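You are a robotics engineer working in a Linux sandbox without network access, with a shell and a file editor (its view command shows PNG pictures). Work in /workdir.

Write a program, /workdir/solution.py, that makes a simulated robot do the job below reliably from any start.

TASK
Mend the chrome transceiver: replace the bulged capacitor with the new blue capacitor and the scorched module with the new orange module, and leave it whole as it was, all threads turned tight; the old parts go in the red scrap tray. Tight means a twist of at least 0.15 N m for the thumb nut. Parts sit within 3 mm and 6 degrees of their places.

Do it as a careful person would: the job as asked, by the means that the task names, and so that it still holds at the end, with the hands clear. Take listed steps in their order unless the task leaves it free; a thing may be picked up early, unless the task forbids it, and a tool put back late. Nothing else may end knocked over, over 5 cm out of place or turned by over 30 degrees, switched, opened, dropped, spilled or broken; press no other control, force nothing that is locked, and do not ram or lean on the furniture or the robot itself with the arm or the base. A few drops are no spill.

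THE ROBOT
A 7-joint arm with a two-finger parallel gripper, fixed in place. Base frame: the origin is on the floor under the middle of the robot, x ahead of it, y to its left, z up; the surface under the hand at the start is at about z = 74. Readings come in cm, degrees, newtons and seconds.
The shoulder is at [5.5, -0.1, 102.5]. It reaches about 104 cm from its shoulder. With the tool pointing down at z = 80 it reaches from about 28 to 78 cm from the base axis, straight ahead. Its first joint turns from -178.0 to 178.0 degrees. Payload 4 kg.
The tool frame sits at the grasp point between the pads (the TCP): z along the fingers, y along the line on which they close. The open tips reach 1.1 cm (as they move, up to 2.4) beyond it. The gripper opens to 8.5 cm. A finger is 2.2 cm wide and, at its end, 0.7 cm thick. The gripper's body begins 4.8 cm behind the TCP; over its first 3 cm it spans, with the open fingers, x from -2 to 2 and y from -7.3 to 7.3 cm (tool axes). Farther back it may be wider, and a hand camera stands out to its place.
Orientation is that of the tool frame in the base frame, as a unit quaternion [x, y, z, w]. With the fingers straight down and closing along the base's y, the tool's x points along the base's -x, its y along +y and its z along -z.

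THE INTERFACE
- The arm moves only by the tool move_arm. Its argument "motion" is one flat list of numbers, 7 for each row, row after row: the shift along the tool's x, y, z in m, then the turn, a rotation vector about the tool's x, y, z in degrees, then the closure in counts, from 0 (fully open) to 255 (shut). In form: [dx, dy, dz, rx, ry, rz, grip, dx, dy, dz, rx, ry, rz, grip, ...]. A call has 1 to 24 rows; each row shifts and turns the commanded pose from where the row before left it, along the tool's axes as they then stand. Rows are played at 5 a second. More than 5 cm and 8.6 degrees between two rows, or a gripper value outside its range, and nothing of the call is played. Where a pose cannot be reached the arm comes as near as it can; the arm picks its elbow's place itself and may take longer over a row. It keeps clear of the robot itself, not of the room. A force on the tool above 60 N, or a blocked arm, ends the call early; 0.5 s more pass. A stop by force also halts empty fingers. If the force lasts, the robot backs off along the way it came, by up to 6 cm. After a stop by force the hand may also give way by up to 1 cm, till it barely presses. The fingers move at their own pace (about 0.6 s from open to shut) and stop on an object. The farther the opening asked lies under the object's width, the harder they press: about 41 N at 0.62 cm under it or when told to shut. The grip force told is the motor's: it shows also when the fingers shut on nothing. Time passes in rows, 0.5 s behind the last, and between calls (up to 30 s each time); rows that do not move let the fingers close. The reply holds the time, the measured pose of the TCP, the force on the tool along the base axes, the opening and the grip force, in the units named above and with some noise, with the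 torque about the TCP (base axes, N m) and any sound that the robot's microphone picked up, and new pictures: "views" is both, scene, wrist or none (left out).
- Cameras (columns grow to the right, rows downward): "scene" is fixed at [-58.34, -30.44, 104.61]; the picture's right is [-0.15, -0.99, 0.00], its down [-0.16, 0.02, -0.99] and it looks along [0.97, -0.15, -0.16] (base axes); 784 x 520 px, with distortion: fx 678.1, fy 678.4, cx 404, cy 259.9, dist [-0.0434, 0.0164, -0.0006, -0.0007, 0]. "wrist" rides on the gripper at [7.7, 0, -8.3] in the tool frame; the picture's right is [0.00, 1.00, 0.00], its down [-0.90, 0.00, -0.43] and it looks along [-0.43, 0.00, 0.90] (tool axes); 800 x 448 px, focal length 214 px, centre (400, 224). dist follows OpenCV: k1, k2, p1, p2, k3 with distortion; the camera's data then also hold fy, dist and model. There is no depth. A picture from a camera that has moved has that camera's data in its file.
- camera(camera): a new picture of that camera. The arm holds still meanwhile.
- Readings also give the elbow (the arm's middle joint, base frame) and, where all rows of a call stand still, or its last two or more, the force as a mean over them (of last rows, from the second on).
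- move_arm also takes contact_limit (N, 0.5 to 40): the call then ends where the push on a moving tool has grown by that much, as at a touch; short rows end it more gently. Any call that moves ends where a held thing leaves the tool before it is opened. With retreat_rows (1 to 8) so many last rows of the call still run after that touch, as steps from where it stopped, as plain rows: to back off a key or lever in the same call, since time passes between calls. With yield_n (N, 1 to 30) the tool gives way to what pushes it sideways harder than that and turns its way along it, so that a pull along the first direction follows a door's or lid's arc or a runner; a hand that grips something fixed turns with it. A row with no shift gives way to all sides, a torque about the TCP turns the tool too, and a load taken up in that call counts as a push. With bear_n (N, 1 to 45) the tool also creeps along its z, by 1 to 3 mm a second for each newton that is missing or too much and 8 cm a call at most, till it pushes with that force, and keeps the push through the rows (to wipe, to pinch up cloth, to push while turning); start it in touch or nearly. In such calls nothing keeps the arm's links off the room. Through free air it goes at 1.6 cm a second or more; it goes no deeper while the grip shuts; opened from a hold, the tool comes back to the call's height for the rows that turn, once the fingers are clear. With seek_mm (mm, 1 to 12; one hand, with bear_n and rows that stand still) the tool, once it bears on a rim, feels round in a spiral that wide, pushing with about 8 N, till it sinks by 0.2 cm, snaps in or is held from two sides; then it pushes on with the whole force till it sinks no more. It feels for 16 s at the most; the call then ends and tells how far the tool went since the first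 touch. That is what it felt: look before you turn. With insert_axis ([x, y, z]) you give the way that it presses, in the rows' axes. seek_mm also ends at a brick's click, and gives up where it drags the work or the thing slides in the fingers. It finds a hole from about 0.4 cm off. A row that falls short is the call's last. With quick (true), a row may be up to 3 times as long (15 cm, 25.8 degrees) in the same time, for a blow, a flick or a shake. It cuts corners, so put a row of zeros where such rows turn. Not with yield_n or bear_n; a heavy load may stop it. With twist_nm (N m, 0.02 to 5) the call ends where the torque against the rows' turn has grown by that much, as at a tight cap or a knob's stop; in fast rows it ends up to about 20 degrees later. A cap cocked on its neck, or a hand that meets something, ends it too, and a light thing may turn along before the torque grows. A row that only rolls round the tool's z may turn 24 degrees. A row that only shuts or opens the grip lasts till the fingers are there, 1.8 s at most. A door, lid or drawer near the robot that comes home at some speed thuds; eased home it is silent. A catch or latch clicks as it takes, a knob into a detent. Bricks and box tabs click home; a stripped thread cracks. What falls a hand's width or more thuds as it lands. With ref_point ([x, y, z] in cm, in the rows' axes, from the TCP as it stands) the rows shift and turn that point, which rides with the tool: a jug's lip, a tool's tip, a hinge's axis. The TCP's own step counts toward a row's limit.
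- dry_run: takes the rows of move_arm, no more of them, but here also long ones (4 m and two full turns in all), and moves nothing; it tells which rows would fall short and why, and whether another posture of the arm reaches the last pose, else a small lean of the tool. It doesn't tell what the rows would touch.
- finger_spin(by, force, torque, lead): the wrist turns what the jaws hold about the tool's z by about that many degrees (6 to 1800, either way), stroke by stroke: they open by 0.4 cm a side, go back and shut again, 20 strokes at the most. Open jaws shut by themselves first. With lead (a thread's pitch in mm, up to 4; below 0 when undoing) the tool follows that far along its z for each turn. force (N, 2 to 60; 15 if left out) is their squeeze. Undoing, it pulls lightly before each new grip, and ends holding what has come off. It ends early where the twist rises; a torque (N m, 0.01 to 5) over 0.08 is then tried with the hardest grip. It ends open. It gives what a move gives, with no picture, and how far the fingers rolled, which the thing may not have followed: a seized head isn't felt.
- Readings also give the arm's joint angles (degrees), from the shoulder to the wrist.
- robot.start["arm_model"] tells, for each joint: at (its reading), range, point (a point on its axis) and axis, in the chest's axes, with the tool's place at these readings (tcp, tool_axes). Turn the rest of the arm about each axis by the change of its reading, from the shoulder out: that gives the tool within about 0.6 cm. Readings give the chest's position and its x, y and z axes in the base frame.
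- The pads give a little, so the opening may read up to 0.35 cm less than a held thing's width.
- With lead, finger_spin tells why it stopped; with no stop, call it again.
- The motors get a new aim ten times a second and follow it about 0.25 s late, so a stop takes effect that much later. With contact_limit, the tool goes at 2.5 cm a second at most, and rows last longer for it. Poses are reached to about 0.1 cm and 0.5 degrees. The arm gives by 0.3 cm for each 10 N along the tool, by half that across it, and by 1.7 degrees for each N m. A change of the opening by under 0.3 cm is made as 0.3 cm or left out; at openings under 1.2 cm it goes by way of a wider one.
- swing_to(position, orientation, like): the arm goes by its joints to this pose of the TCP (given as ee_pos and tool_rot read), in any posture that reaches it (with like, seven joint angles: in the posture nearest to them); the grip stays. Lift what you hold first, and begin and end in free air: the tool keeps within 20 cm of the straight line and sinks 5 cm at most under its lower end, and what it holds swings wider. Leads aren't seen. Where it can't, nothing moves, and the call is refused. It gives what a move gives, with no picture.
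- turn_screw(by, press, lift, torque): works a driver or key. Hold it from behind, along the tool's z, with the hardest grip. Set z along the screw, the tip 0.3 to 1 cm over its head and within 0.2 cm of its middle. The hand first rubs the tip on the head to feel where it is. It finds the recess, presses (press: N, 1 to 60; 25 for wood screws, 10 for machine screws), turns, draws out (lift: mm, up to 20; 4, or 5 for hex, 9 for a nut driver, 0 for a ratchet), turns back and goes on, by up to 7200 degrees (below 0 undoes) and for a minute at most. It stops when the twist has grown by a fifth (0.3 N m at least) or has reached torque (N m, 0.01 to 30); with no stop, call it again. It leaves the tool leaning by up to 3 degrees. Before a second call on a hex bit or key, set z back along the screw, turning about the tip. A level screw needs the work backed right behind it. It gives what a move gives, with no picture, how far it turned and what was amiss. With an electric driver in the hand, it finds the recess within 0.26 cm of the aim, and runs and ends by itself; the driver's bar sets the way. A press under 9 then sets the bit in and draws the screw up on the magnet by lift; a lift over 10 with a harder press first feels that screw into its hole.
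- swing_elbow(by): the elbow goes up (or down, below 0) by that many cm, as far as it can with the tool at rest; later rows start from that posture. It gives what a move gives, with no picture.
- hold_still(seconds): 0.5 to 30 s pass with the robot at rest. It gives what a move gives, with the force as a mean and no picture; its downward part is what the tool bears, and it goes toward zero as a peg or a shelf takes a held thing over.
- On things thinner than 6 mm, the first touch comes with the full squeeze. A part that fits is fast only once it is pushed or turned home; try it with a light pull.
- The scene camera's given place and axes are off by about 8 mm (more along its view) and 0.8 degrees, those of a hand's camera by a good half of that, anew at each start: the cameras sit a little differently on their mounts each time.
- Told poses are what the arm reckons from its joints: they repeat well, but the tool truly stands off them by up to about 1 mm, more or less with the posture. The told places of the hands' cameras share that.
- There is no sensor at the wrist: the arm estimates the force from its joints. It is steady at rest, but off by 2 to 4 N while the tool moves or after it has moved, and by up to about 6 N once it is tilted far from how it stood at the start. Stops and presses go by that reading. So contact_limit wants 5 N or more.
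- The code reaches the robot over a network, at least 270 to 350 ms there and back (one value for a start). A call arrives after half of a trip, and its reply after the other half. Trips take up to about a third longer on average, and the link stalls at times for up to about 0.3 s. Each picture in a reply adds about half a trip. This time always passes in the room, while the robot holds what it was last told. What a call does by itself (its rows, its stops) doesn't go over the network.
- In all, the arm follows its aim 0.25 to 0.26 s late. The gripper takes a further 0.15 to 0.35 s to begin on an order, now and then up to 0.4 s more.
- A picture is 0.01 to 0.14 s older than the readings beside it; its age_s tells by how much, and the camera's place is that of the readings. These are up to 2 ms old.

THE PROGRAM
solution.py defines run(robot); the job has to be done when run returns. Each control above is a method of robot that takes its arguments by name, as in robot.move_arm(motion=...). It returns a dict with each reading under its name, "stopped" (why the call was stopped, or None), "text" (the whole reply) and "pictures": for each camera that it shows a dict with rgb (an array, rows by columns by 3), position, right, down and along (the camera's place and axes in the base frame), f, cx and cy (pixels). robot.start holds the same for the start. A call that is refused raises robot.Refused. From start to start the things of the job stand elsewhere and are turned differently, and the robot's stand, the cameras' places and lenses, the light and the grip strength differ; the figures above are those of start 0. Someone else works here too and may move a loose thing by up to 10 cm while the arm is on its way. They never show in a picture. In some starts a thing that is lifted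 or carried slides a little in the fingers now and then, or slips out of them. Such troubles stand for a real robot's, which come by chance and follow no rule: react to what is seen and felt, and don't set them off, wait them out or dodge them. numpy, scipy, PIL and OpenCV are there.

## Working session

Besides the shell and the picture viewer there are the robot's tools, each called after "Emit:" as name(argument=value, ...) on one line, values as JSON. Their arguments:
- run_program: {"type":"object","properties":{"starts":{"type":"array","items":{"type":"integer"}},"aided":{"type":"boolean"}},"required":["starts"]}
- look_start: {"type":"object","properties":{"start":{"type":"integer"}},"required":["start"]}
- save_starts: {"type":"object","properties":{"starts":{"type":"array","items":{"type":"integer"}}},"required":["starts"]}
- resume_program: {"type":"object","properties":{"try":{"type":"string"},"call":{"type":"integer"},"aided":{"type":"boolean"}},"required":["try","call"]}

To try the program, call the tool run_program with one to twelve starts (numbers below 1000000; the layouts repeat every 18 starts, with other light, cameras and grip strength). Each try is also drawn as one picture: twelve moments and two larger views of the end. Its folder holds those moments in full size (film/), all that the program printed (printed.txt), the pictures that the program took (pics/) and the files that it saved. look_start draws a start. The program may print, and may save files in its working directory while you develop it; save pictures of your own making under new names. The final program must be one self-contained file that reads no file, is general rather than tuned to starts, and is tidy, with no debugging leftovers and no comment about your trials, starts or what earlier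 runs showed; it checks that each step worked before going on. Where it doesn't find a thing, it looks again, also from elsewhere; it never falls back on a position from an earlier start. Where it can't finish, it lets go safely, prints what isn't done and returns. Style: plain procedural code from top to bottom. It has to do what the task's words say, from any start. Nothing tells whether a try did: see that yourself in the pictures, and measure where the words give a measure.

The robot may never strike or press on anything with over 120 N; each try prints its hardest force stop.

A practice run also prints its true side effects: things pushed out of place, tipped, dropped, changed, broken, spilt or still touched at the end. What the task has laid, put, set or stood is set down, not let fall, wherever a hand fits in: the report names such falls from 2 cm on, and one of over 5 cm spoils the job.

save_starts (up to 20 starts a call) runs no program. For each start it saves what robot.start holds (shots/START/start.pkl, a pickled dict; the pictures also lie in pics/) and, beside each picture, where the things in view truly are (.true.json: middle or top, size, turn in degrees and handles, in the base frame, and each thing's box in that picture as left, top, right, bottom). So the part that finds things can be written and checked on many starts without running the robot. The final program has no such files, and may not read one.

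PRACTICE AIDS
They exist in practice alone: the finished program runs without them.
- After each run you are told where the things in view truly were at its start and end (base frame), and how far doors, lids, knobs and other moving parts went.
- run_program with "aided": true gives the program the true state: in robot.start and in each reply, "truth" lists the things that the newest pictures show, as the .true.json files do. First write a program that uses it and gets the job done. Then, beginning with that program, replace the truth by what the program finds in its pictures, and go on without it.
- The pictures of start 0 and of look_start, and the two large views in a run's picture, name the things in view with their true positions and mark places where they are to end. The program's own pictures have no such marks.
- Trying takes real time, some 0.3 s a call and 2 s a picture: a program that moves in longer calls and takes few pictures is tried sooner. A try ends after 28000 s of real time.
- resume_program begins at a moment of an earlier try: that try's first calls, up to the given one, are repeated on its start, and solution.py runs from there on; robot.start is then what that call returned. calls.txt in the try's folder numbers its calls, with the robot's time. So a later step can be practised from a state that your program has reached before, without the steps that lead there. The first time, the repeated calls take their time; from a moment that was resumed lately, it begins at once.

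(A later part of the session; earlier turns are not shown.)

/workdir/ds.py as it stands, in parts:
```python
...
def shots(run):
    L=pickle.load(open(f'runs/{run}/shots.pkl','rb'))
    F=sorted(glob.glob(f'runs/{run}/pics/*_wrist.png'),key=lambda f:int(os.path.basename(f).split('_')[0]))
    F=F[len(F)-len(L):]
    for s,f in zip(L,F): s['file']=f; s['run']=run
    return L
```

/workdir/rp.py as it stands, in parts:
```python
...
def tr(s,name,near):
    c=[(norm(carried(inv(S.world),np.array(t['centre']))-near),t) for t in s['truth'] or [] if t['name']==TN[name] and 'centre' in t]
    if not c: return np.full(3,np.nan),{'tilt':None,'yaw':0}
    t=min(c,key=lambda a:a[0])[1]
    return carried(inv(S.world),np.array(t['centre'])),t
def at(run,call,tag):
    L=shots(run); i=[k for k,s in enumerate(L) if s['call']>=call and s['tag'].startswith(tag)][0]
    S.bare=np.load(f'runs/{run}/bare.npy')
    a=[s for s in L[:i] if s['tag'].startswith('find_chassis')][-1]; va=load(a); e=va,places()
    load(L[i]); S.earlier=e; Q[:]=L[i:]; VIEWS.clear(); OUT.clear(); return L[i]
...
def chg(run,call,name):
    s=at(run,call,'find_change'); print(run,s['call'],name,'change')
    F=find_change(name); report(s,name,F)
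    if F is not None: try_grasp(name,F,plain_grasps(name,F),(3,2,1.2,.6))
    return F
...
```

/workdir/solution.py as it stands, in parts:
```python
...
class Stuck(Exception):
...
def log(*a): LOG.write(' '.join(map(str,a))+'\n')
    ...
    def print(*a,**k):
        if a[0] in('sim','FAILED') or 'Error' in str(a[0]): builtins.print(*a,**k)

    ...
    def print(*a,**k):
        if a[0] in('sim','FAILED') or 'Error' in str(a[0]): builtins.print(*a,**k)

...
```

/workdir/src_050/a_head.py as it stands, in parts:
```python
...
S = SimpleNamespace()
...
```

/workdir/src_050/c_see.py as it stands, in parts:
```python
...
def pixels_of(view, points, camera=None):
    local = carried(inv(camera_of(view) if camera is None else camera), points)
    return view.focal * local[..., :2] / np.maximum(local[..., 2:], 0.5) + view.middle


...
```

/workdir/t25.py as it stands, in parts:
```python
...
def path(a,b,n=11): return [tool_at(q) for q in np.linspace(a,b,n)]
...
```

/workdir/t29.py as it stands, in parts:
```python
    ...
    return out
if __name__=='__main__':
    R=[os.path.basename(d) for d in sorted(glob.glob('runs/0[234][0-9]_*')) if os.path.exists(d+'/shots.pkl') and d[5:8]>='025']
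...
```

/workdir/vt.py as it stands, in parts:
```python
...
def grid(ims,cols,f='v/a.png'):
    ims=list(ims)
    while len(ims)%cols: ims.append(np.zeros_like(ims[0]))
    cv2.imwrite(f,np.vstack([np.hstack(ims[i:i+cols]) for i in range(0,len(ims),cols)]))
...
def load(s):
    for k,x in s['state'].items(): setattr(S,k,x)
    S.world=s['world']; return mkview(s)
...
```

Emit:
run_program(starts=[1,2,3,4,5,7,8,9,10,11,14,16], aided=true)

```text
start 1: the program ran to its end; ended at 821 s after 177 calls; force stops 0; side effects: none; picture: runs/052_start1/film.png
truly, at the start (base frame, cm): chrome cover middle [43.0, -35.9, 81.0], turned -135.0 degrees; blue capacitor middle [31.4, -25.6, 74.9], turned -136.0 degrees; orange module middle [13.5, -47.5, 75.2], turned 123.0 degrees; thumb nut middle [49.2, -29.7, 81.4], turned -135.0 degrees; thumb nut middle [36.8, -42.1, 81.4], turned -135.0 degrees; red scrap tray top [30.6, -49.9, 74.4], turned -148.0 degrees; red scrap tray middle [30.6, -49.9, 75.1], turned -148.0 degrees; short bubble sheet middle [14.0, -61.4, 74.2], its own corners [[10.5, -47.9, 74.2], [0.6, -57.8, 74.2], [17.5, -74.8, 74.2], [27.4, -64.9, 74.2]], 100% lying open
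truly, at the end (base frame, cm): 
FAILED can
sim 820.5 real 586 cpu 37

start 2: the program ran to its end; ended at 1176 s after 270 calls; force stops 0; side effects: none; picture: runs/052_start2/film.png
truly, at the start (base frame, cm): chrome cover middle [43.0, -50.1, 81.0], turned -135.0 degrees; blue capacitor middle [25.1, -61.0, 74.9], turned -43.0 degrees; orange module middle [27.8, -45.1, 75.2], turned 149.0 degrees; thumb nut middle [49.2, -43.9, 81.4], turned -135.0 degrees; thumb nut middle [36.8, -56.3, 81.4], turned -135.0 degrees; red scrap tray top [31.0, -68.5, 74.4], turned -135.0 degrees; transceiver chassis middle [42.5, -49.6, 77.7], turned -135.0 degrees; red scrap tray middle [31.0, -68.5, 75.1], turned -135.0 degrees
truly, at the end (base frame, cm): loudspeaker middle [46.7, -48.1, 78.6], turned -135.0 degrees; chrome cover middle [62.2, -31.1, 76.2], turned -135.0 degrees; blue capacitor middle [25.1, -61.0, 74.9], turned -43.0 degrees; orange module middle [27.8, -45.1, 75.2], turned 149.0 degrees; screening can middle [44.6, -55.8, 76.5], turned -135.0 degrees; thumb nut middle [18.9, -51.5, 75.2], turned 44.0 degrees; thumb nut middle [20.2, -66.9, 75.2], turned 3.0 degrees; bulged capacitor middle [46.7, -48.1, 76.3], turned -135.0 degrees; scorched module middle [41.2, -53.8, 76.4], turned -134.0 degrees; red scrap tray top [31.0, -68.5, 74.4], turned -135.0 degrees; transceiver chassis middle [42.5, -49.6, 77.7], turned -135.0 degrees; red scrap tray middle [31.0, -68.5, 75.1], turned -135.0 degrees; transceiver leaflet middle [67.9, -65.1, 87.3], turned -138.0 degrees; short bubble sheet middle [14.0, -75.5, 74.2], its own corners [[10.5, -62.1, 74.2], [0.6, -72.0, 74.2], [17.5, -89.0, 74.2], [27.4, -79.1, 74.2]], 100% lying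 open
FAILED can
sim 1175.5 real 1102 cpu 137

start 3: the program ran to its end; ended at 1273 s after 327 calls; force stops 1, the hardest at 60 N; side effects: none; picture: runs/052_start3/film.png
truly, at the start (base frame, cm): chrome cover middle [43.0, -50.1, 81.0], turned -135.0 degrees; blue capacitor middle [55.6, -37.7, 74.9], turned -105.0 degrees; orange module middle [18.8, -52.2, 75.2], turned -111.0 degrees; thumb nut middle [49.2, -43.9, 81.4], turned -135.0 degrees; thumb nut middle [36.8, -56.3, 81.4], turned -135.0 degrees
truly, at the end (base frame, cm): loudspeaker middle [46.7, -48.0, 78.6], turned -135.0 degrees; chrome cover middle [64.3, -28.9, 76.2], turned 135.0 degrees; blue capacitor middle [55.6, -37.7, 74.9], turned -105.0 degrees; orange module middle [18.8, -52.2, 75.2], turned -111.0 degrees; screening can middle [45.6, -54.1, 77.3], turned -126.0 degrees; thumb nut middle [50.1, -33.1, 75.2], turned 14.0 degrees; thumb nut middle [59.9, -43.0, 75.2], turned -27.0 degrees; bulged capacitor middle [46.6, -48.1, 76.3], turned -135.0 degrees; scorched module middle [41.0, -53.7, 76.3], turned -138.0 degrees; red scrap tray top [31.0, -68.5, 74.4], turned -135.0 degrees; transceiver chassis middle [42.5, -49.6, 77.7], turned -135.0 degrees; red scrap tray middle [31.0, -68.5, 75.1], turned -135.0 degrees; transceiver leaflet middle [57.1, -73.0, 87.3], turned -131.0 degrees; short bubble sheet middle [14.0, -75.5, 74.2], its own corners [[10.5, -62.1, 74.2], [0.6, -72.0, 74.2], [17.5, -89.0, 74.2], [27.4, -79.1, 74.2]], 100% lying open
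FAILED can
sim 1272.8 real 1021 cpu 85

start 4: the program ran to its end; ended at 1108 s after 275 calls; force stops 0; side effects: none; picture: runs/052_start4/film.png
truly, at the start (base frame, cm): chrome cover middle [43.0, 50.1, 81.0], turned -45.0 degrees; blue capacitor middle [43.6, 28.6, 74.9], turned 81.0 degrees; orange module middle [59.0, 24.6, 75.2], turned 86.0 degrees; thumb nut middle [36.8, 56.3, 81.4], turned -45.0 degrees; thumb nut middle [49.2, 43.8, 81.4], turned -45.0 degrees; red scrap tray top [61.4, 38.0, 74.4], turned -45.0 degrees; short bubble sheet middle [68.4, 21.1, 74.2], its own corners [[55.0, 17.5, 74.2], [64.9, 7.6, 74.2], [81.9, 24.6, 74.2], [72.0, 34.5, 74.2]], 100% lying open; red scrap tray middle [61.4, 38.0, 75.1], turned -45.0 degrees
truly, at the end (base frame, cm): loudspeaker middle [41.0, 53.7, 78.6], turned -45.0 degrees; chrome cover middle [22.5, 66.4, 76.2], turned -45.0 degrees; blue capacitor middle [43.6, 28.6, 74.9], turned 81.0 degrees; orange module middle [59.0, 24.6, 75.2], turned 86.0 degrees; screening can middle [49.3, 50.0, 77.3], turned -47.0 degrees; thumb nut middle [62.1, 28.1, 75.2], turned -15.0 degrees; thumb nut middle [37.3, 34.5, 75.2], turned 103.0 degrees; bulged capacitor middle [41.0, 53.7, 76.3], turned -45.0 degrees; scorched module middle [46.7, 48.1, 76.2], turned -45.0 degrees; red scrap tray top [61.4, 38.0, 74.4], turned -45.0 degrees; transceiver chassis middle [42.5, 49.6, 77.7], turned -45.0 degrees; red scrap tray middle [61.4, 38.0, 75.1], turned -45.0 degrees; transceiver leaflet middle [54.8, 76.0, 87.3], turned -33.0 degrees; short bubble sheet middle [68.4, 21.1, 74.2], its own corners [[55.0, 17.5, 74.2], [64.9, 7.6, 74.2], [81.9, 24.6, 74.2], [72.0, 34.5, 74.2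]], 100% lying open
FAILED can
sim 1107.6 real 997 cpu 111

start 5: the program ran to its end; ended at 1077 s after 271 calls; force stops 0; side effects: none; picture: runs/052_start5/film.png
truly, at the start (base frame, cm): chrome cover middle [46.5, -53.6, 81.0], turned -135.0 degrees; blue capacitor middle [19.0, -59.5, 74.9], turned 116.0 degrees; orange module middle [35.5, -43.0, 75.2], turned -126.0 degrees; thumb nut middle [52.7, -47.4, 81.4], turned -135.0 degrees; thumb nut middle [40.3, -59.8, 81.4], turned -135.0 degrees; red scrap tray top [33.4, -67.7, 74.4], turned -170.0 degrees; transceiver chassis middle [46.1, -53.1, 77.7], turned -135.0 degrees; red scrap tray middle [33.4, -67.7, 75.1], turned -170.0 degrees
truly, at the end (base frame, cm): loudspeaker middle [50.2, -51.6, 78.6], turned -135.0 degrees; chrome cover middle [65.1, -35.4, 76.2], turned -135.0 degrees; blue capacitor middle [19.0, -59.5, 74.9], turned 116.0 degrees; orange module middle [35.5, -43.0, 75.2], turned -126.0 degrees; screening can middle [49.4, -57.2, 77.7], turned -46.0 degrees; thumb nut middle [59.3, -19.9, 75.2], turned -8.0 degrees; thumb nut middle [45.2, -33.9, 75.2], turned -105.0 degrees; bulged capacitor middle [50.2, -51.6, 76.3], turned -135.0 degrees; scorched module middle [44.6, -57.3, 76.3], turned -137.0 degrees; red scrap tray top [33.4, -67.7, 74.4], turned -170.0 degrees; transceiver chassis middle [46.1, -53.1, 77.7], turned -135.0 degrees; red scrap tray middle [33.4, -67.7, 75.1], turned -170.0 degrees; transceiver leaflet middle [62.7, -80.9, 87.3], turned -140.0 degrees; short bubble sheet middle [17.5, -79.1, 74.2], its own corners [[14.0, -65.6, 74.2], [4.1, -75.5, 74.2], [21.1, -92.5, 74.2], [31.0, -82.6, 74.2]], 100% lying open
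FAILED can
sim 1077.2 real 982 cpu 108

start 7: the program ran to its end; ended at 1338 s after 371 calls; force stops 0; side effects: none; picture: runs/052_start7/film.png
truly, at the start (base frame, cm): chrome cover middle [39.4, -39.5, 81.0], turned -135.0 degrees; blue capacitor middle [12.2, -53.3, 74.9], turned 113.0 degrees; orange module middle [14.6, -42.1, 75.2], turned 99.0 degrees; thumb nut middle [45.7, -33.2, 81.4], turned -135.0 degrees; thumb nut middle [33.2, -45.7, 81.4], turned -135.0 degrees; red scrap tray top [24.8, -55.4, 74.4], turned 140.0 degrees; transceiver chassis middle [39.0, -39.0, 77.7], turned -135.0 degrees; red scrap tray middle [24.8, -55.4, 75.1], turned 140.0 degrees
truly, at the end (base frame, cm): loudspeaker middle [43.1, -37.5, 78.6], turned -135.0 degrees; chrome cover middle [57.9, -21.1, 76.2], turned -135.0 degrees; blue capacitor middle [12.2, -53.3, 74.9], turned 113.0 degrees; orange module middle [14.6, -42.1, 75.2], turned 99.0 degrees; screening can middle [34.7, -41.7, 77.4], turned 45.0 degrees; thumb nut middle [33.8, -53.5, 75.2], turned -45.0 degrees; thumb nut middle [29.6, -49.4, 75.2], turned -45.0 degrees; bulged capacitor middle [43.1, -37.5, 76.3], turned -135.0 degrees; scorched module middle [28.8, -28.8, 75.2], turned -135.0 degrees; red scrap tray top [24.8, -55.4, 74.4], turned 140.0 degrees; transceiver chassis middle [39.0, -39.0, 77.7], turned -135.0 degrees; red scrap tray middle [24.8, -55.4, 75.1], turned 140.0 degrees; transceiver leaflet middle [61.7, -49.2, 87.3], turned -144.0 degrees
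FAILED can
sim 1338.1 real 1133 cpu 123

start 8: the program ran to its end; ended at 1183 s after 231 calls; force stops 0; side effects: none; picture: runs/052_start8/film.png
truly, at the start (base frame, cm): chrome cover middle [50.1, -43.0, 81.0], turned -135.0 degrees; blue capacitor middle [25.3, -57.9, 74.9], turned -90.0 degrees; orange module middle [22.8, -48.2, 75.2], turned -84.0 degrees; thumb nut middle [56.3, -36.8, 81.4], turned -135.0 degrees; thumb nut middle [43.8, -49.2, 81.4], turned -135.0 degrees; red scrap tray top [39.9, -59.8, 74.4], turned 21.0 degrees; short bubble sheet middle [21.1, -68.5, 74.2], its own corners [[17.5, -55.0, 74.2], [7.6, -64.9, 74.2], [24.6, -81.9, 74.2], [34.5, -72.0, 74.2]], 100% lying open; red scrap tray middle [39.9, -59.8, 75.1], turned 21.0 degrees; transceiver chassis middle [49.6, -42.5, 77.7], turned -135.0 degrees
truly, at the end (base frame, cm): loudspeaker middle [53.7, -41.0, 78.6], turned -135.0 degrees; chrome cover middle [67.7, -25.4, 76.2], turned -135.0 degrees; blue capacitor middle [25.3, -57.9, 74.9], turned -90.0 degrees; orange module middle [22.8, -48.2, 75.2], turned -84.0 degrees; screening can middle [46.8, -51.8, 77.7], turned -43.0 degrees; thumb nut middle [34.5, -37.3, 75.2], turned -106.0 degrees; thumb nut middle [29.7, -62.1, 75.2], turned 82.0 degrees; bulged capacitor middle [53.7, -41.0, 76.3], turned -135.0 degrees; scorched module middle [48.0, -46.7, 76.2], turned -135.0 degrees; red scrap tray top [39.9, -59.8, 74.4], turned 21.0 degrees; transceiver chassis middle [49.5, -42.5, 77.7], turned -135.0 degrees; red scrap tray middle [39.9, -59.8, 75.1], turned 21.0 degrees; transceiver leaflet middle [65.3, -66.0, 87.3], turned -129.0 degrees; short bubble sheet middle [21.1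, -68.5, 74.2], its own corners [[17.5, -55.0, 74.2], [7.6, -64.9, 74.2], [24.6, -81.9, 74.2], [34.5, -72.0, 74.2]], 100% lying open
FAILED can
sim 1182.7 real 1292 cpu 300

start 9: the program ran to its end; ended at 1459 s after 404 calls; force stops 0; side effects: none; picture: runs/052_start9/film.png
truly, at the start (base frame, cm): chrome cover middle [46.5, -46.5, 81.0], turned -135.0 degrees; blue capacitor middle [26.3, -62.3, 74.9], turned -169.0 degrees; orange module middle [33.8, -37.5, 75.2], turned 141.0 degrees; thumb nut middle [52.7, -40.3, 81.4], turned -135.0 degrees; thumb nut middle [40.3, -52.8, 81.4], turned -135.0 degrees; red scrap tray top [36.8, -63.3, 74.4], turned 55.0 degrees; transceiver chassis middle [46.1, -46.1, 77.7], turned -135.0 degrees; red scrap tray middle [36.8, -63.3, 75.1], turned 55.0 degrees
truly, at the end (base frame, cm): loudspeaker middle [50.1, -44.5, 78.6], turned -135.0 degrees; chrome cover middle [64.9, -28.2, 76.2], turned -135.0 degrees; blue capacitor middle [26.3, -62.3, 74.9], turned -169.0 degrees; orange module middle [33.8, -37.5, 75.2], turned 141.0 degrees; screening can middle [46.9, -52.6, 77.3], turned 47.0 degrees; thumb nut middle [43.7, -28.1, 75.2], turned -165.0 degrees; thumb nut middle [31.7, -57.2, 75.2], turned 52.0 degrees; bulged capacitor middle [50.1, -44.5, 76.3], turned -135.0 degrees; scorched module middle [44.4, -50.2, 76.2], turned -135.0 degrees; red scrap tray top [36.8, -63.3, 74.4], turned 55.0 degrees; transceiver chassis middle [46.0, -46.0, 77.7], turned -135.0 degrees; red scrap tray middle [36.8, -63.3, 75.1], turned 55.0 degrees; transceiver leaflet middle [72.6, -54.9, 87.3], turned -131.0 degrees; short bubble sheet middle [17.5, -72.0, 74.2], its own corners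 [[14.0, -58.6, 74.2], [4.1, -68.4, 74.2], [21.1, -85.4, 74.2], [31.0, -75.5, 74.2]], 100% lying open
FAILED can
sim 1458.7 real 1186 cpu 134

start 10: the program ran to its end; ended at 1276 s after 350 calls; force stops 0; side effects: none; picture: runs/052_start10/film.png
truly, at the start (base frame, cm): chrome cover middle [46.5, -39.5, 81.0], turned -135.0 degrees; blue capacitor middle [15.5, -47.0, 74.9], turned 148.0 degrees; orange module middle [31.8, -48.4, 75.2], turned 90.0 degrees; thumb nut middle [52.7, -33.2, 81.4], turned -135.0 degrees; thumb nut middle [40.3, -45.7, 81.4], turned -135.0 degrees; red scrap tray top [34.5, -57.8, 74.4], turned -135.0 degrees; transceiver chassis middle [46.1, -39.0, 77.7], turned -135.0 degrees; red scrap tray middle [34.5, -57.8, 75.1], turned -135.0 degrees; short bubble sheet middle [17.5, -64.9, 74.2], its own corners [[14.0, -51.5, 74.2], [4.1, -61.4, 74.2], [21.1, -78.4, 74.2], [31.0, -68.5, 74.2]], 100% lying open; transceiver leaflet middle [70.5, -55.1, 87.3], turned -133.0 degrees
truly, at the end (base frame, cm): loudspeaker middle [50.0, -37.3, 78.6], turned -137.0 degrees; chrome cover middle [65.8, -20.5, 76.2], turned -135.0 degrees; blue capacitor middle [15.5, -47.0, 74.9], turned 148.0 degrees; orange module middle [31.8, -48.4, 75.2], turned 90.0 degrees; screening can middle [43.7, -46.8, 77.5], turned 33.0 degrees; thumb nut middle [30.2, -34.5, 75.2], turned -89.0 degrees; thumb nut middle [23.8, -56.3, 75.2], turned -25.0 degrees; bulged capacitor middle [50.0, -37.2, 76.3], turned -137.0 degrees; scorched module middle [44.2, -42.7, 76.2], turned -135.0 degrees; red scrap tray top [34.5, -57.8, 74.4], turned -135.0 degrees; transceiver chassis middle [45.8, -38.6, 77.7], turned -137.0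 degrees; red scrap tray middle [34.5, -57.8, 75.1], turned -135.0 degrees; transceiver leaflet middle [70.5, -55.1, 87.3], turned -133.0 degrees; short bubble sheet middle [17.5, -64.9, 74.2], its own corners [[14.0, -51.5, 74.2], [4.1, -61.4, 74.2], [21.1, -78.4, 74.2], [31.0, -68.5, 74.2]], 100% lying open
FAILED can
sim 1275.8 real 1024 cpu 92

start 11: the program ran to its end; ended at 1324 s after 358 calls; force stops 0; side effects: none; picture: runs/052_start11/film.png
truly, at the start (base frame, cm): chrome cover middle [43.0, 50.1, 81.0], turned -45.0 degrees; blue capacitor middle [58.4, 25.5, 74.9], turned -75.0 degrees; orange module middle [38.7, 33.2, 75.2], turned 21.0 degrees; thumb nut middle [36.8, 56.3, 81.4], turned -45.0 degrees; thumb nut middle [49.2, 43.8, 81.4], turned -45.0 degrees; red scrap tray top [61.4, 38.0, 74.4], turned -45.0 degrees; transceiver chassis middle [42.5, 49.6, 77.7], turned -45.0 degrees
truly, at the end (base frame, cm): loudspeaker middle [41.0, 53.7, 78.6], turned -45.0 degrees; chrome cover middle [22.5, 66.3, 76.2], turned -45.0 degrees; blue capacitor middle [58.4, 25.5, 74.9], turned -75.0 degrees; orange module middle [38.7, 33.2, 75.2], turned 21.0 degrees; screening can middle [50.3, 46.8, 77.8], turned 136.0 degrees; thumb nut middle [52.8, 35.9, 75.2], turned 134.0 degrees; thumb nut middle [62.1, 28.1, 75.2], turned 164.0 degrees; bulged capacitor middle [41.0, 53.7, 76.3], turned -45.0 degrees; scorched module middle [32.3, 39.3, 75.2], turned -45.0 degrees; red scrap tray top [61.4, 38.0, 74.4], turned -45.0 degrees; transceiver chassis middle [42.5, 49.6, 77.7], turned -45.0 degrees; transceiver leaflet middle [57.0, 73.6, 87.3], turned -34.0 degrees
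FAILED can
sim 1323.4 real 1226 cpu 182

start 14: the program ran to its end; ended at 1280 s after 353 calls; force stops 0; side effects: none; picture: runs/052_start14/film.png
truly, at the start (base frame, cm): chrome cover middle [43.0, 50.1, 81.0], turned -45.0 degrees; blue capacitor middle [50.7, 19.5, 74.9], turned 76.0 degrees; orange module middle [46.9, 24.7, 75.2], turned -142.0 degrees; thumb nut middle [36.8, 56.3, 81.4], turned -45.0 degrees; thumb nut middle [49.2, 43.8, 81.4], turned -45.0 degrees; red scrap tray top [58.1, 36.1, 74.4], turned -64.0 degrees; transceiver chassis middle [42.5, 49.6, 77.7], turned -45.0 degrees
truly, at the end (base frame, cm): loudspeaker middle [41.0, 53.7, 78.6], turned -45.0 degrees; chrome cover middle [22.4, 66.4, 76.2], turned -45.0 degrees; blue capacitor middle [50.7, 19.5, 74.9], turned 76.0 degrees; orange module middle [46.9, 24.7, 75.2], turned -142.0 degrees; screening can middle [28.1, 80.5, 75.5], turned 135.0 degrees; thumb nut middle [59.2, 25.5, 75.2], turned 44.0 degrees; thumb nut middle [27.4, 44.3, 75.2], turned 104.0 degrees; bulged capacitor middle [41.0, 53.7, 76.3], turned -45.0 degrees; scorched module middle [46.7, 48.1, 76.2], turned -45.0 degrees; red scrap tray top [58.1, 36.1, 74.4], turned -64.0 degrees; transceiver chassis middle [42.5, 49.6, 77.7], turned -45.0 degrees
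FAILED can
sim 1280.3 real 1065 cpu 110

start 16: the program ran to its end; ended at 1020 s after 164 calls; force stops 0; side effects: none; picture: runs/052_start16/film.png
truly, at the start (base frame, cm): chrome cover middle [43.0, -43.0, 81.0], turned -135.0 degrees; blue capacitor middle [20.7, -61.0, 74.9], turned -44.0 degrees; orange module middle [27.9, -38.8, 75.2], turned 22.0 degrees; thumb nut middle [49.2, -36.8, 81.4], turned -135.0 degrees; thumb nut middle [36.8, -49.2, 81.4], turned -135.0 degrees; red scrap tray top [29.2, -58.1, 74.4], turned 132.0 degrees; transceiver chassis middle [42.5, -42.5, 77.7], turned -135.0 degrees; red scrap tray middle [29.2, -58.1, 75.1], turned 132.0 degrees
truly, at the end (base frame, cm): loudspeaker middle [46.7, -41.0, 78.6], turned -135.0 degrees; chrome cover middle [62.2, -24.1, 76.2], turned -135.0 degrees; blue capacitor middle [20.7, -61.0, 74.9], turned -44.0 degrees; orange module middle [27.9, -38.8, 75.2], turned 22.0 degrees; screening can middle [40.8, -51.3, 77.8], turned 157.0 degrees; thumb nut middle [15.9, -57.1, 75.2], turned -75.0 degrees; thumb nut middle [25.3, -65.0, 75.2], turned -60.0 degrees; bulged capacitor middle [46.7, -41.0, 76.3], turned -135.0 degrees; scorched module middle [41.0, -46.7, 76.2], turned -135.0 degrees; red scrap tray top [29.2, -58.1, 74.4], turned 132.0 degrees; transceiver chassis middle [42.5, -42.5, 77.7], turned -135.0 degrees; red scrap tray middle [29.2, -58.1, 75.1], turned 132.0 degrees; transceiver leaflet middle [57.0, -68.2, 87.3], turned -136.0 degrees; short bubble sheet middle [14.0, -68.5, 74.2], its own corners [[10.5, -55.0, 74.2], [0.6, -64.9, 74.2], [17.5, -81.9, 74.2], [27.4, -72.0, 74.2]], 100% lying open
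FAILED can
sim 1019.3 real 1301 cpu 329
```

```bash
cd /workdir && cp final_050.py solution.py; cat > ev2.py <<'E'
import sys,re,itertools
for r in sys.argv[1:]:
    print('==',r); t=''; out=[]; on=False
    for l in open(f'runs/{r}/log.txt'):
        m=re.match(r' *(\d+) +([\d.]+) ',l)
        if m: t=m.group(1)
        if 'DROP' in l: on=True
        if not on: continue
        if l.startswith('!!') and not l.startswith(('!! recover','!! lay_aside','!! take_up','!! install','!! discard','!! stand_up')): out.append((t,l.strip()[3:90]))
        elif l.startswith('   locate-in'): out.append((t,'  '+l.strip()[7:]))
        elif l.startswith('   locate') and 'tilt 0/0' not in l: out.append((t,'  '+l.strip()))
        elif 'inhand lifted' in l and 'tilt 0/0' not in l: out.append((t,'  '+l.strip()))
    seen={}
    for t,l in out:
        if 'DROP' in l: seen={}
        k=re.sub(r'[-\d.]+','',l); seen[k]=seen.get(k,0)+1
        if seen[k]<=3: print(t,l)
E
python ev2.py $(cd runs; ls -d 052_*)
```

```text
== 052_start1
130 DROP can 3.64 0.26 85.89 yaw 4.8
136   in can 4.08 -4.75 77.05 yaw 176.9 err -0.32 -0.27 -0.05 dyaw 7.8 tilt 163/90
144   inhand lifted can [ 0.41  0.04 -0.02] tilt 164/90 dyaw -0.3 w 4.91
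153   locate can -26.12 -13.02 74.00 yaw 177.9 moved 0.5 err -0.14 0.06 0.05 dyaw 0.8 tilt 180/0
153 RESULT can aside
159   locate can -26.10 -13.01 74.00 yaw 177.2 moved 0.0 err -0.12 0.08 0.05 dyaw 0.1 tilt 180/0
170 park there is no free place for the can
170 RESULT can FAILED
170 park there is no free place for the can
== 052_start10
132 DROP can 4.61 1.98 85.68 yaw -1.3
138   in can 3.66 5.60 77.05 yaw 8.3 err 0.06 0.66 -0.35 dyaw 0.9 tilt 36/90
146   inhand lifted can [-0.6  -0.13 -0.39] tilt 37/90 dyaw -0.2 w 4.93
155 RESULT can aside
181 RESULT can ok
191 DROP can 4.14 1.84 85.77 yaw -3.7
197   in can 4.19 1.23 75.00 yaw -0.0 err -2.82 -2.98 -1.05 dyaw -2.5 tilt 59/0
212 seize the can is caught
215   in can 3.79 1.23 75.00 yaw -0.0 err -3.22 -2.55 -0.95 dyaw 1.5 tilt 67/0
227 seize the can is caught
230   in can 3.71 -0.59 77.45 yaw 90.0 err -3.31 -2.54 -0.05 dyaw 4.5 tilt 68/90
236 seize the fingers did not get the can
262 seize the fingers did not get the can
272 seize the fingers did not get the can
285 seize the can is caught
349 RESULT can FAILED
== 052_start11
130 DROP can 4.58 1.43 88.94 yaw 2.4
135   in can 3.54 1.30 75.00 yaw -0.5 err -4.19 -2.01 -1.25 dyaw -1.6 tilt 104/0
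144 seize the can is caught
147   in can 6.71 3.36 77.45 yaw 0.0 err 0.53 0.05 -0.35 dyaw -1.0 tilt 104/90
153 seize the can slipped out of the fingers
157   in can 3.52 1.32 75.00 yaw -0.5 err -4.07 -2.14 -1.25 dyaw -0.5 tilt 104/0
166 seize the can is caught
197 seize the can had to be drawn into the open
208   inhand lifted can [ 1.69 -1.6   9.19] tilt 105/0 dyaw -2.0 w 1.98
357 RESULT can FAILED
== 052_start14
132 DROP can 4.13 1.33 88.18 yaw -0.3
138   in can 3.69 2.41 77.05 yaw 0.7 err -0.10 -4.29 -0.25 dyaw 11.7 tilt 101/90
144 seize the fingers came down on something
148   in can 3.90 1.56 75.00 yaw 84.0 err 0.09 -3.59 -0.75 dyaw 6.0 tilt 101/0
154 seize the fingers came down on something
158   in can 3.51 2.28 77.05 yaw 3.0 err -0.22 -4.42 -0.25 dyaw 14.0 tilt 101/90
164 seize the fingers came down on something
210 seize the fingers did not get the can
222   inhand lifted can [-0.01  0.06 -0.78] tilt 99/0 dyaw 0.0 w 4.93
231   locate can -0.07 -13.87 76.05 yaw 179.6 moved 0.7 err -0.07 -0.07 -0.05 dyaw -0.4 tilt 90/90
231 RESULT can aside
237   locate can -0.04 -13.89 76.05 yaw 179.6 moved 0.0 err -0.04 -0.08 -0.05 dyaw -0.4 tilt 90/90
245   inhand lifted can [-0.06  0.02 -0.01] tilt 91/90 dyaw -0.4 w 3.01
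256   locate can -14.03 -14.55 76.05 yaw -180.0 moved 0.1 err -0.09 -0.12 -0.05 dyaw 0.0 tilt 90/90
263   inhand lifted can [-0.07 -0.01  0.06] tilt 90/90 dyaw 0.1 w 4.93
263 REFUSED swing_to it found no way there; nothing moved [  89.   59.    0.   72.   95.   
351 RESULT can FAILED
== 052_start16
132 DROP can 5.88 3.28 89.00 yaw -15.1
137   in can 6.39 3.46 77.05 yaw 104.1 err 0.60 -0.47 -0.75 dyaw -8.1 tilt 90/90
137 seize the hand has no room to take the can
140   in can 6.41 3.49 77.05 yaw 103.2 err 0.63 -0.47 -0.75 dyaw -9.0 tilt 90/90
140 seize the hand has no room to take the can
143   in can 6.39 3.49 77.05 yaw 103.1 err 0.61 -0.47 -0.75 dyaw -9.0 tilt 90/90
143 seize the hand has no room to take the can
164 RESULT can FAILED
== 052_start2
128 DROP can 4.98 1.32 85.63 yaw -3.5
134   in can 4.07 1.57 75.00 yaw 82.6 err 0.98 -3.41 -0.75 dyaw -1.6 tilt 100/0
140 seize the fingers came down on something
144   in can 4.01 1.59 75.00 yaw 82.7 err 0.92 -3.40 -0.75 dyaw -1.4 tilt 100/0
150 seize the fingers came down on something
154   in can 3.96 1.54 75.00 yaw 82.3 err 0.95 -3.38 -0.75 dyaw -1.9 tilt 100/0
160 seize the fingers came down on something
187 seize the can is caught
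219 seize the can had to be drawn into the open
244 seize the fingers did not get the can
256 seize the fingers did not get the can
269 seize the can is caught
269 RESULT can FAILED
== 052_start3
128 DROP can 3.54 0.29 84.17 yaw 1.6
134   in can 2.70 1.15 75.00 yaw 2.9 err -0.64 0.03 -0.25 dyaw 2.8 tilt 6/0
142   inhand lifted can [ 0.63  0.06 -0.24] tilt 6/0 dyaw 1.3 w 4.16
151 RESULT can aside
177 RESULT can ok
187 DROP can 5.78 1.16 89.00 yaw -6.3
192   in can 3.95 1.30 75.00 yaw 179.8 err 0.75 -3.79 -0.55 dyaw -14.3 tilt 166/0
201 seize the can is caught
204   in can 3.66 -0.68 77.45 yaw 90.6 err 0.66 -4.29 0.45 dyaw 1.4 tilt 167/90
210 seize the fingers did not get the can
214   in can 3.69 -0.71 77.45 yaw 90.2 err 0.20 -4.53 0.35 dyaw 9.1 tilt 164/90
220 seize the fingers did not get the can
247 seize the can is caught
256 seize the fingers did not get the can
269 seize the can is caught
279 seize the can slipped out of the fingers
326 seize the fingers came down on something
326 RESULT can FAILED
== 052_start4
132 DROP can 4.42 2.07 86.94 yaw 1.6
138   in can 3.98 1.32 75.00 yaw 2.1 err -0.06 -3.21 -0.75 dyaw 3.9 tilt 102/0
144 seize the fingers came down on something
148   in can 3.94 1.36 75.00 yaw 2.5 err -0.10 -3.16 -0.75 dyaw 4.4 tilt 102/0
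154 seize the fingers came down on something
158   in can 3.93 1.34 75.00 yaw 1.5 err -0.11 -3.19 -0.75 dyaw 3.4 tilt 102/0
164 seize the fingers came down on something
274 RESULT can FAILED
== 052_start5
128 DROP can 5.44 1.96 89.00 yaw -1.7
133   in can 4.19 1.56 77.45 yaw 175.6 err -0.70 -2.73 -0.25 dyaw -0.5 tilt 104/90
139 seize the fingers came down on something
143   in can 3.24 1.57 75.00 yaw 86.1 err -0.10 -2.84 -1.25 dyaw 0.0 tilt 104/0
149 seize the fingers came down on something
153   in can 3.31 1.56 75.00 yaw 86.9 err -0.03 -2.85 -1.15 dyaw -0.3 tilt 102/0
159 seize the fingers came down on something
191 seize the fingers did not get the can
201 seize the fingers did not get the can
211 seize the fingers did not get the can
268 seize the can is caught
271 seize the hand has no room to take the can
271 RESULT can FAILED
== 052_start7
132 DROP can 4.19 1.91 86.13 yaw -0.6
138   in can 4.56 1.29 75.00 yaw -2.4 err 0.19 -0.62 -0.35 dyaw 3.6 tilt 8/0
146   inhand lifted can [-0.06 -0.03 -0.33] tilt 6/0 dyaw -0.5 w 4.14
155 RESULT can aside
181 RESULT can ok
191 DROP can 3.02 1.22 86.01 yaw -4.7
197   in can 3.98 1.30 75.00 yaw -1.2 err -1.03 5.54 -0.75 dyaw -0.2 tilt 154/0
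206 seize the can is caught
209   in can 3.96 1.30 75.00 yaw -0.8 err -0.98 5.33 -0.65 dyaw -0.8 tilt 156/0
217   inhand lifted can [3.27 3.08 8.28] tilt 105/0 dyaw -0.8 w 2.0
370 RESULT can FAILED
== 052_start8
129 DROP can 5.56 1.31 89.00 yaw 0.3
134   in can 1.53 1.18 77.45 yaw -3.0 err -4.62 0.36 -2.05 dyaw -3.0 tilt 35/90
142 seize the fingers came down on something
146   in can 6.18 1.29 77.45 yaw 0.0 err 0.24 0.05 -2.15 dyaw -2.0 tilt 17/90
154   inhand lifted can [-0.25 -0.04 -2.14] tilt 17/90 dyaw -0.1 w 4.12
163 RESULT can aside
189 RESULT can ok
199 DROP can 4.05 1.14 89.00 yaw -0.2
204   in can 7.80 4.05 75.00 yaw 87.0 err -0.82 0.12 -1.15 dyaw -5.0 tilt 93/0
204 seize the hand has no room to take the can
207   in can 7.80 3.95 75.00 yaw 87.0 err -0.82 0.02 -1.15 dyaw -5.0 tilt 93/0
207 seize the hand has no room to take the can
210   in can 6.70 3.25 77.05 yaw 99.0 err -0.39 -0.43 -0.65 dyaw 7.0 tilt 93/90
210 seize the hand has no room to take the can
231 RESULT can FAILED
== 052_start9
128 DROP can 4.15 2.20 87.03 yaw 5.6
134   in can 2.56 3.65 77.05 yaw 166.4 err -0.14 -0.07 -0.05 dyaw -0.6 tilt 90/90
142   inhand lifted can [0.09 0.03 0.01] tilt 90/90 dyaw 0.5 w 4.92
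151   locate can -18.43 -14.44 76.05 yaw 166.2 moved 0.1 err -0.06 -0.04 -0.05 dyaw 0.1 tilt 90/90
151 RESULT can aside
157   locate can -18.43 -14.44 76.05 yaw 166.1 moved 0.0 err -0.06 -0.04 -0.05 dyaw 0.0 tilt 90/90
164   inhand lifted can [ 0.09  0.09 -0.01] tilt 90/90 dyaw -0.2 w 4.92
197 RESULT can ok
207 DROP can 4.84 -1.72 88.87 yaw -7.0
212   in can 5.19 -2.75 75.00 yaw 1.9 err -0.08 -0.27 -0.25 dyaw -0.2 tilt 8/0
220   inhand lifted can [ 0.34  0.   -0.25] tilt 8/0 dyaw -0.2 w 4.92
229 RESULT can aside
255 RESULT can ok
265 DROP can 4.04 1.51 85.80 yaw -0.2
271   in can 4.03 1.25 75.00 yaw 179.3 err -0.17 -3.41 -0.75 dyaw -3.7 tilt 101/0
277 seize the fingers came down on something
281   in can 4.08 1.24 75.00 yaw 178.4 err -0.12 -3.42 -0.75 dyaw -4.6 tilt 101/0
287 seize the fingers came down on something
291   in can 4.08 1.24 75.00 yaw 178.2 err -0.12 -3.43 -0.75 dyaw -4.9 tilt 101/0
297 seize the fingers came down on something
403 RESULT can FAILED
```

```bash
cd /workdir && cat > drops.py <<'E'
from rp import *
import glob,os
def cases(pattern,first_only=True):
    out=[]
    for d in sorted(glob.glob('runs/'+pattern)):
        r=os.path.basename(d); L=shots(r); last=None
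        for i,s in enumerate(L):
            if s['tag'].startswith('find_chassis'): last=i; fresh=True
            if s['tag'].startswith('find_change') and (fresh or not first_only): out.append((r,s,L[last])); fresh=False
    return out
def crop(v,k=2,w=110,h=90):
    u=pixels_of(v,np.array([0,0,76.])).astype(int)
    c=np.pad(v.rgb*S.gains,((300,300),(300,300),(0,0)))[300+u[1]-h:300+u[1]+h,300+u[0]-w:300+u[0]+w]
    return cv2.resize((255*np.clip(c/255,0,1)**.8).astype(np.uint8)[:,:,::-1],None,fx=k,fy=k,interpolation=cv2.INTER_CUBIC),u-(w,h)
if __name__=='__main__':
    ims=[]
    for r,s,e in cases(sys.argv[1]):
        v=load(s); c,t=tr(s,s['name'],np.array([0,0,76])); im,_=crop(v,1.7,100,85)
        cv2.putText(im,'%s/%d t%s z%.1f'%(r[9:],s['call'],t['tilt'],c[2]),(4,18),0,.55,(0,255,255),2); ims.append(im)
    grid(ims,5)
E
python drops.py '052_*'
```

```text
(no output)
```

View /workdir/v/a.png

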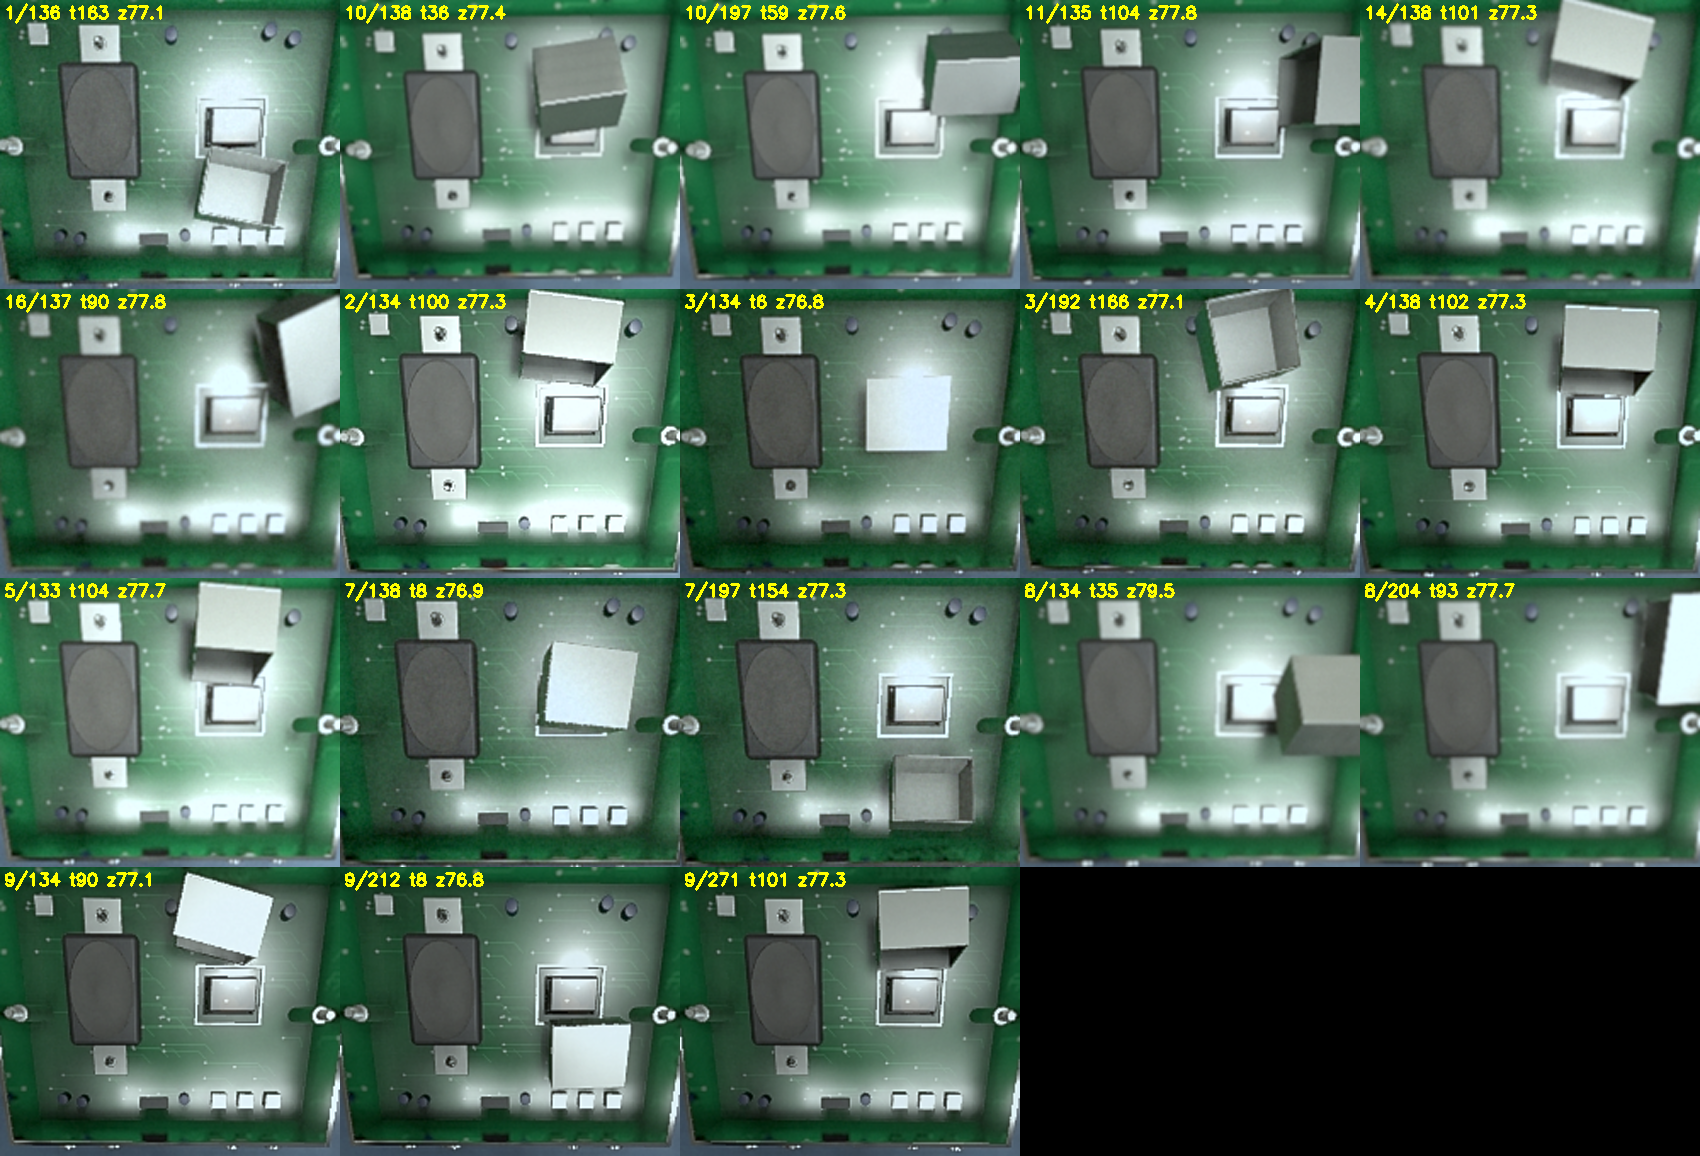

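```bash
cd /workdir; cmp solution.py final_050.py && echo same; cat fin.py; echo ------; cat fin2.py; wc -l src/*.py solution.py
```

```text
same
# checks on a final-build run from its pictures alone
from vt import *
import glob,sys,re
def pics(run):
    out=[]
    for f in sorted(glob.glob(f'runs/{run}/pics/*_wrist.png'),key=lambda f:int(f.split('/')[-1].split('_')[0])):
        p=json.load(open(f[:-3]+'json')); told=np.eye(4); told[:3]=np.column_stack([p[k] for k in('right','down','along','position')])
        out.append((int(f.split('/')[-1].split('_')[0]),f,told,p))
    return out
CAM=np.array([[0,-.9,-.43,7.7],[1,0,0,0],[0,-.43,.9,-8.3],[0,0,0,1]])
def view(e):
    n,f,told,p=e
    return SimpleNamespace(rgb=cv2.imread(f)[:,:,::-1].astype(np.float32),told=told,focal=p['f'],tones={},middle=np.array([p['cx'],p['cy']])-.5,opening=5.0,from_tool=inv(CAM),n=n)
def setup(run):
    P=pics(run); S.mount=np.eye(4); S.gains=np.ones(3,np.float32); S.bench=None
    i=[k for k,e in enumerate(P) if abs(e[2][2,3]-104)<.3][0]
    T=P[i+3][2]; S.world=pose(*P[i][2][:2,3],0,np.degrees(np.arctan2(T[1,0],T[0,0])))
    V=[view(e) for e in P[i:i+5]]; balance_colours(V[0])
    _,F=search(V[0],'cover',pose(z=78.8),14,range(-30,30,2)); F,q=fit_outline(V,'cover',F,(12,8,4,2,2),calibrate=True)
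    S.world=at_height(S.world@F,0); out=[]
    for e in P[i+5:]:
        C=inv(S.world)@e[2]
        if abs(C[2,3]-102)<.4 and norm(C[:2,3])<3.5: out.append(view(e))
    return out,P
def chassis(v):
    a=search(v,'chassis',pose(z=74),4,range(-8,9,2)); kind='chassis'
    if a[0]<.4: a=search(v,'cover',pose(z=78.8),4,range(-8,9,2)); kind='cover'
    F,q=fit_outline([v],kind,a[1],(8,4,2)); return kind,at_height(F,74)
def flat(v,F,z,cell=.05,w=22,h=11):
    g=ground_grid((-w/2,-h/2+1.2),cell,(int(h/cell),int(w/cell)),z)[::-1]
    im=sample(v.rgb*S.gains,pixels_of(v,carried(F,g))); return (255*np.clip(im/255,0,1)**.7).astype(np.uint8)[:,:,::-1].copy()
if __name__=='__main__':
    ims=[]
    for run in sys.argv[1:]:
        V,P=setup(run); R=[(v,*chassis(v)) for v in V]; prev=R[0][2]; msg=[]
        for v,k,F in R:
            if gap_between(F,prev)>.3 or abs(yaw_of(F)-yaw_of(prev))>1: msg.append('pic %d %s'%(v.n,show(F)))
            prev=F
        print(run,'chassis moves:',msg)
        O=[r for r in R if r[1]=='chassis']; row=[]
        def inside(v,F,name,kind):
            G,q=fit_outline([v],kind,F@pose(*PARTS[name].seat),(3,2)); D=inv(F@pose(*PARTS[name].seat))@G
            return '%s %.2f %4.1f q%.1f'%(name.split()[-1][:4],norm(D[:2,3]),0 if is_round(name) else yaw_of(D),q)
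        def best(name,kind):
            c=[(search(v,kind,F@pose(*PARTS[name].seat),.3,[0])[0],i) for i,(v,k,F) in enumerate(O)]
            top=max(c)[0]; return O[max(i for s,i in c if s>.8*top)]
        v,k,F=[r for r in O if np.abs(flat(r[0],r[2],4.1)[60:160,250:350].astype(float)-flat(O[-1][0],O[-1][2],4.1)[60:160,250:350]).mean()>14][-1]; a=flat(v,F,3.4); txt=[inside(v,F,'new capacitor','new capacitor'),inside(v,F,'new module','new module')]
        v,k,F=O[-1]; b=flat(v,F,4.6); txt+=[inside(v,F,'can','can'),inside(v,F,'speaker','speaker')]
        print('   ',' | '.join(txt)); cv2.putText(a,run[-3:],(4,22),0,.8,(255,255,255),2); ims+=[a,b]
    grid(ims,4)
------
from fin import *
ims=[]
for run in sys.argv[1:]:
    V,P=setup(run); O=[r for r in [(v,*chassis(v)) for v in V] if r[1]=='chassis']
    def warm(r):
        a=flat(r[0],r[2],3.4)[100:132,268:332].astype(float); return np.percentile(a[...,2]-a[...,0],97)
    def capin(r): return search(r[0],'new capacitor',r[2]@pose(*PARTS['new capacitor'].seat),.2,[0])[0]>.4
    c=[r for r in O if warm(r)>25]; v,k,F=c[-1]
    g=ground_grid((1,-1.27),.02,(250,300),3.4)[::-1]; im=sample(v.rgb*S.gains,pixels_of(v,carried(F,g))); im=(255*np.clip(im/255,0,1)**1.3).astype(np.uint8)[:,:,::-1].copy()
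    for d,col in ((0,(255,0,0)),(15,(0,0,255))): cv2.rectangle(im,(75-d,75-d),(225+d,175+d),col,1)
    cv2.putText(im,'%s/%d'%(run[-3:],v.n),(4,22),0,.7,(0,255,255),2); ims.append(im)
grid(ims,4)
   174 src/a_head.py
   169 src/b_arm.py
   318 src/c_find.py
   268 src/c_see.py
   241 src/d_plan.py
   378 src/e_job.py
   166 src/y_dev.py
    36 src/z_tail.py
  1548 solution.py
  3298 total
```

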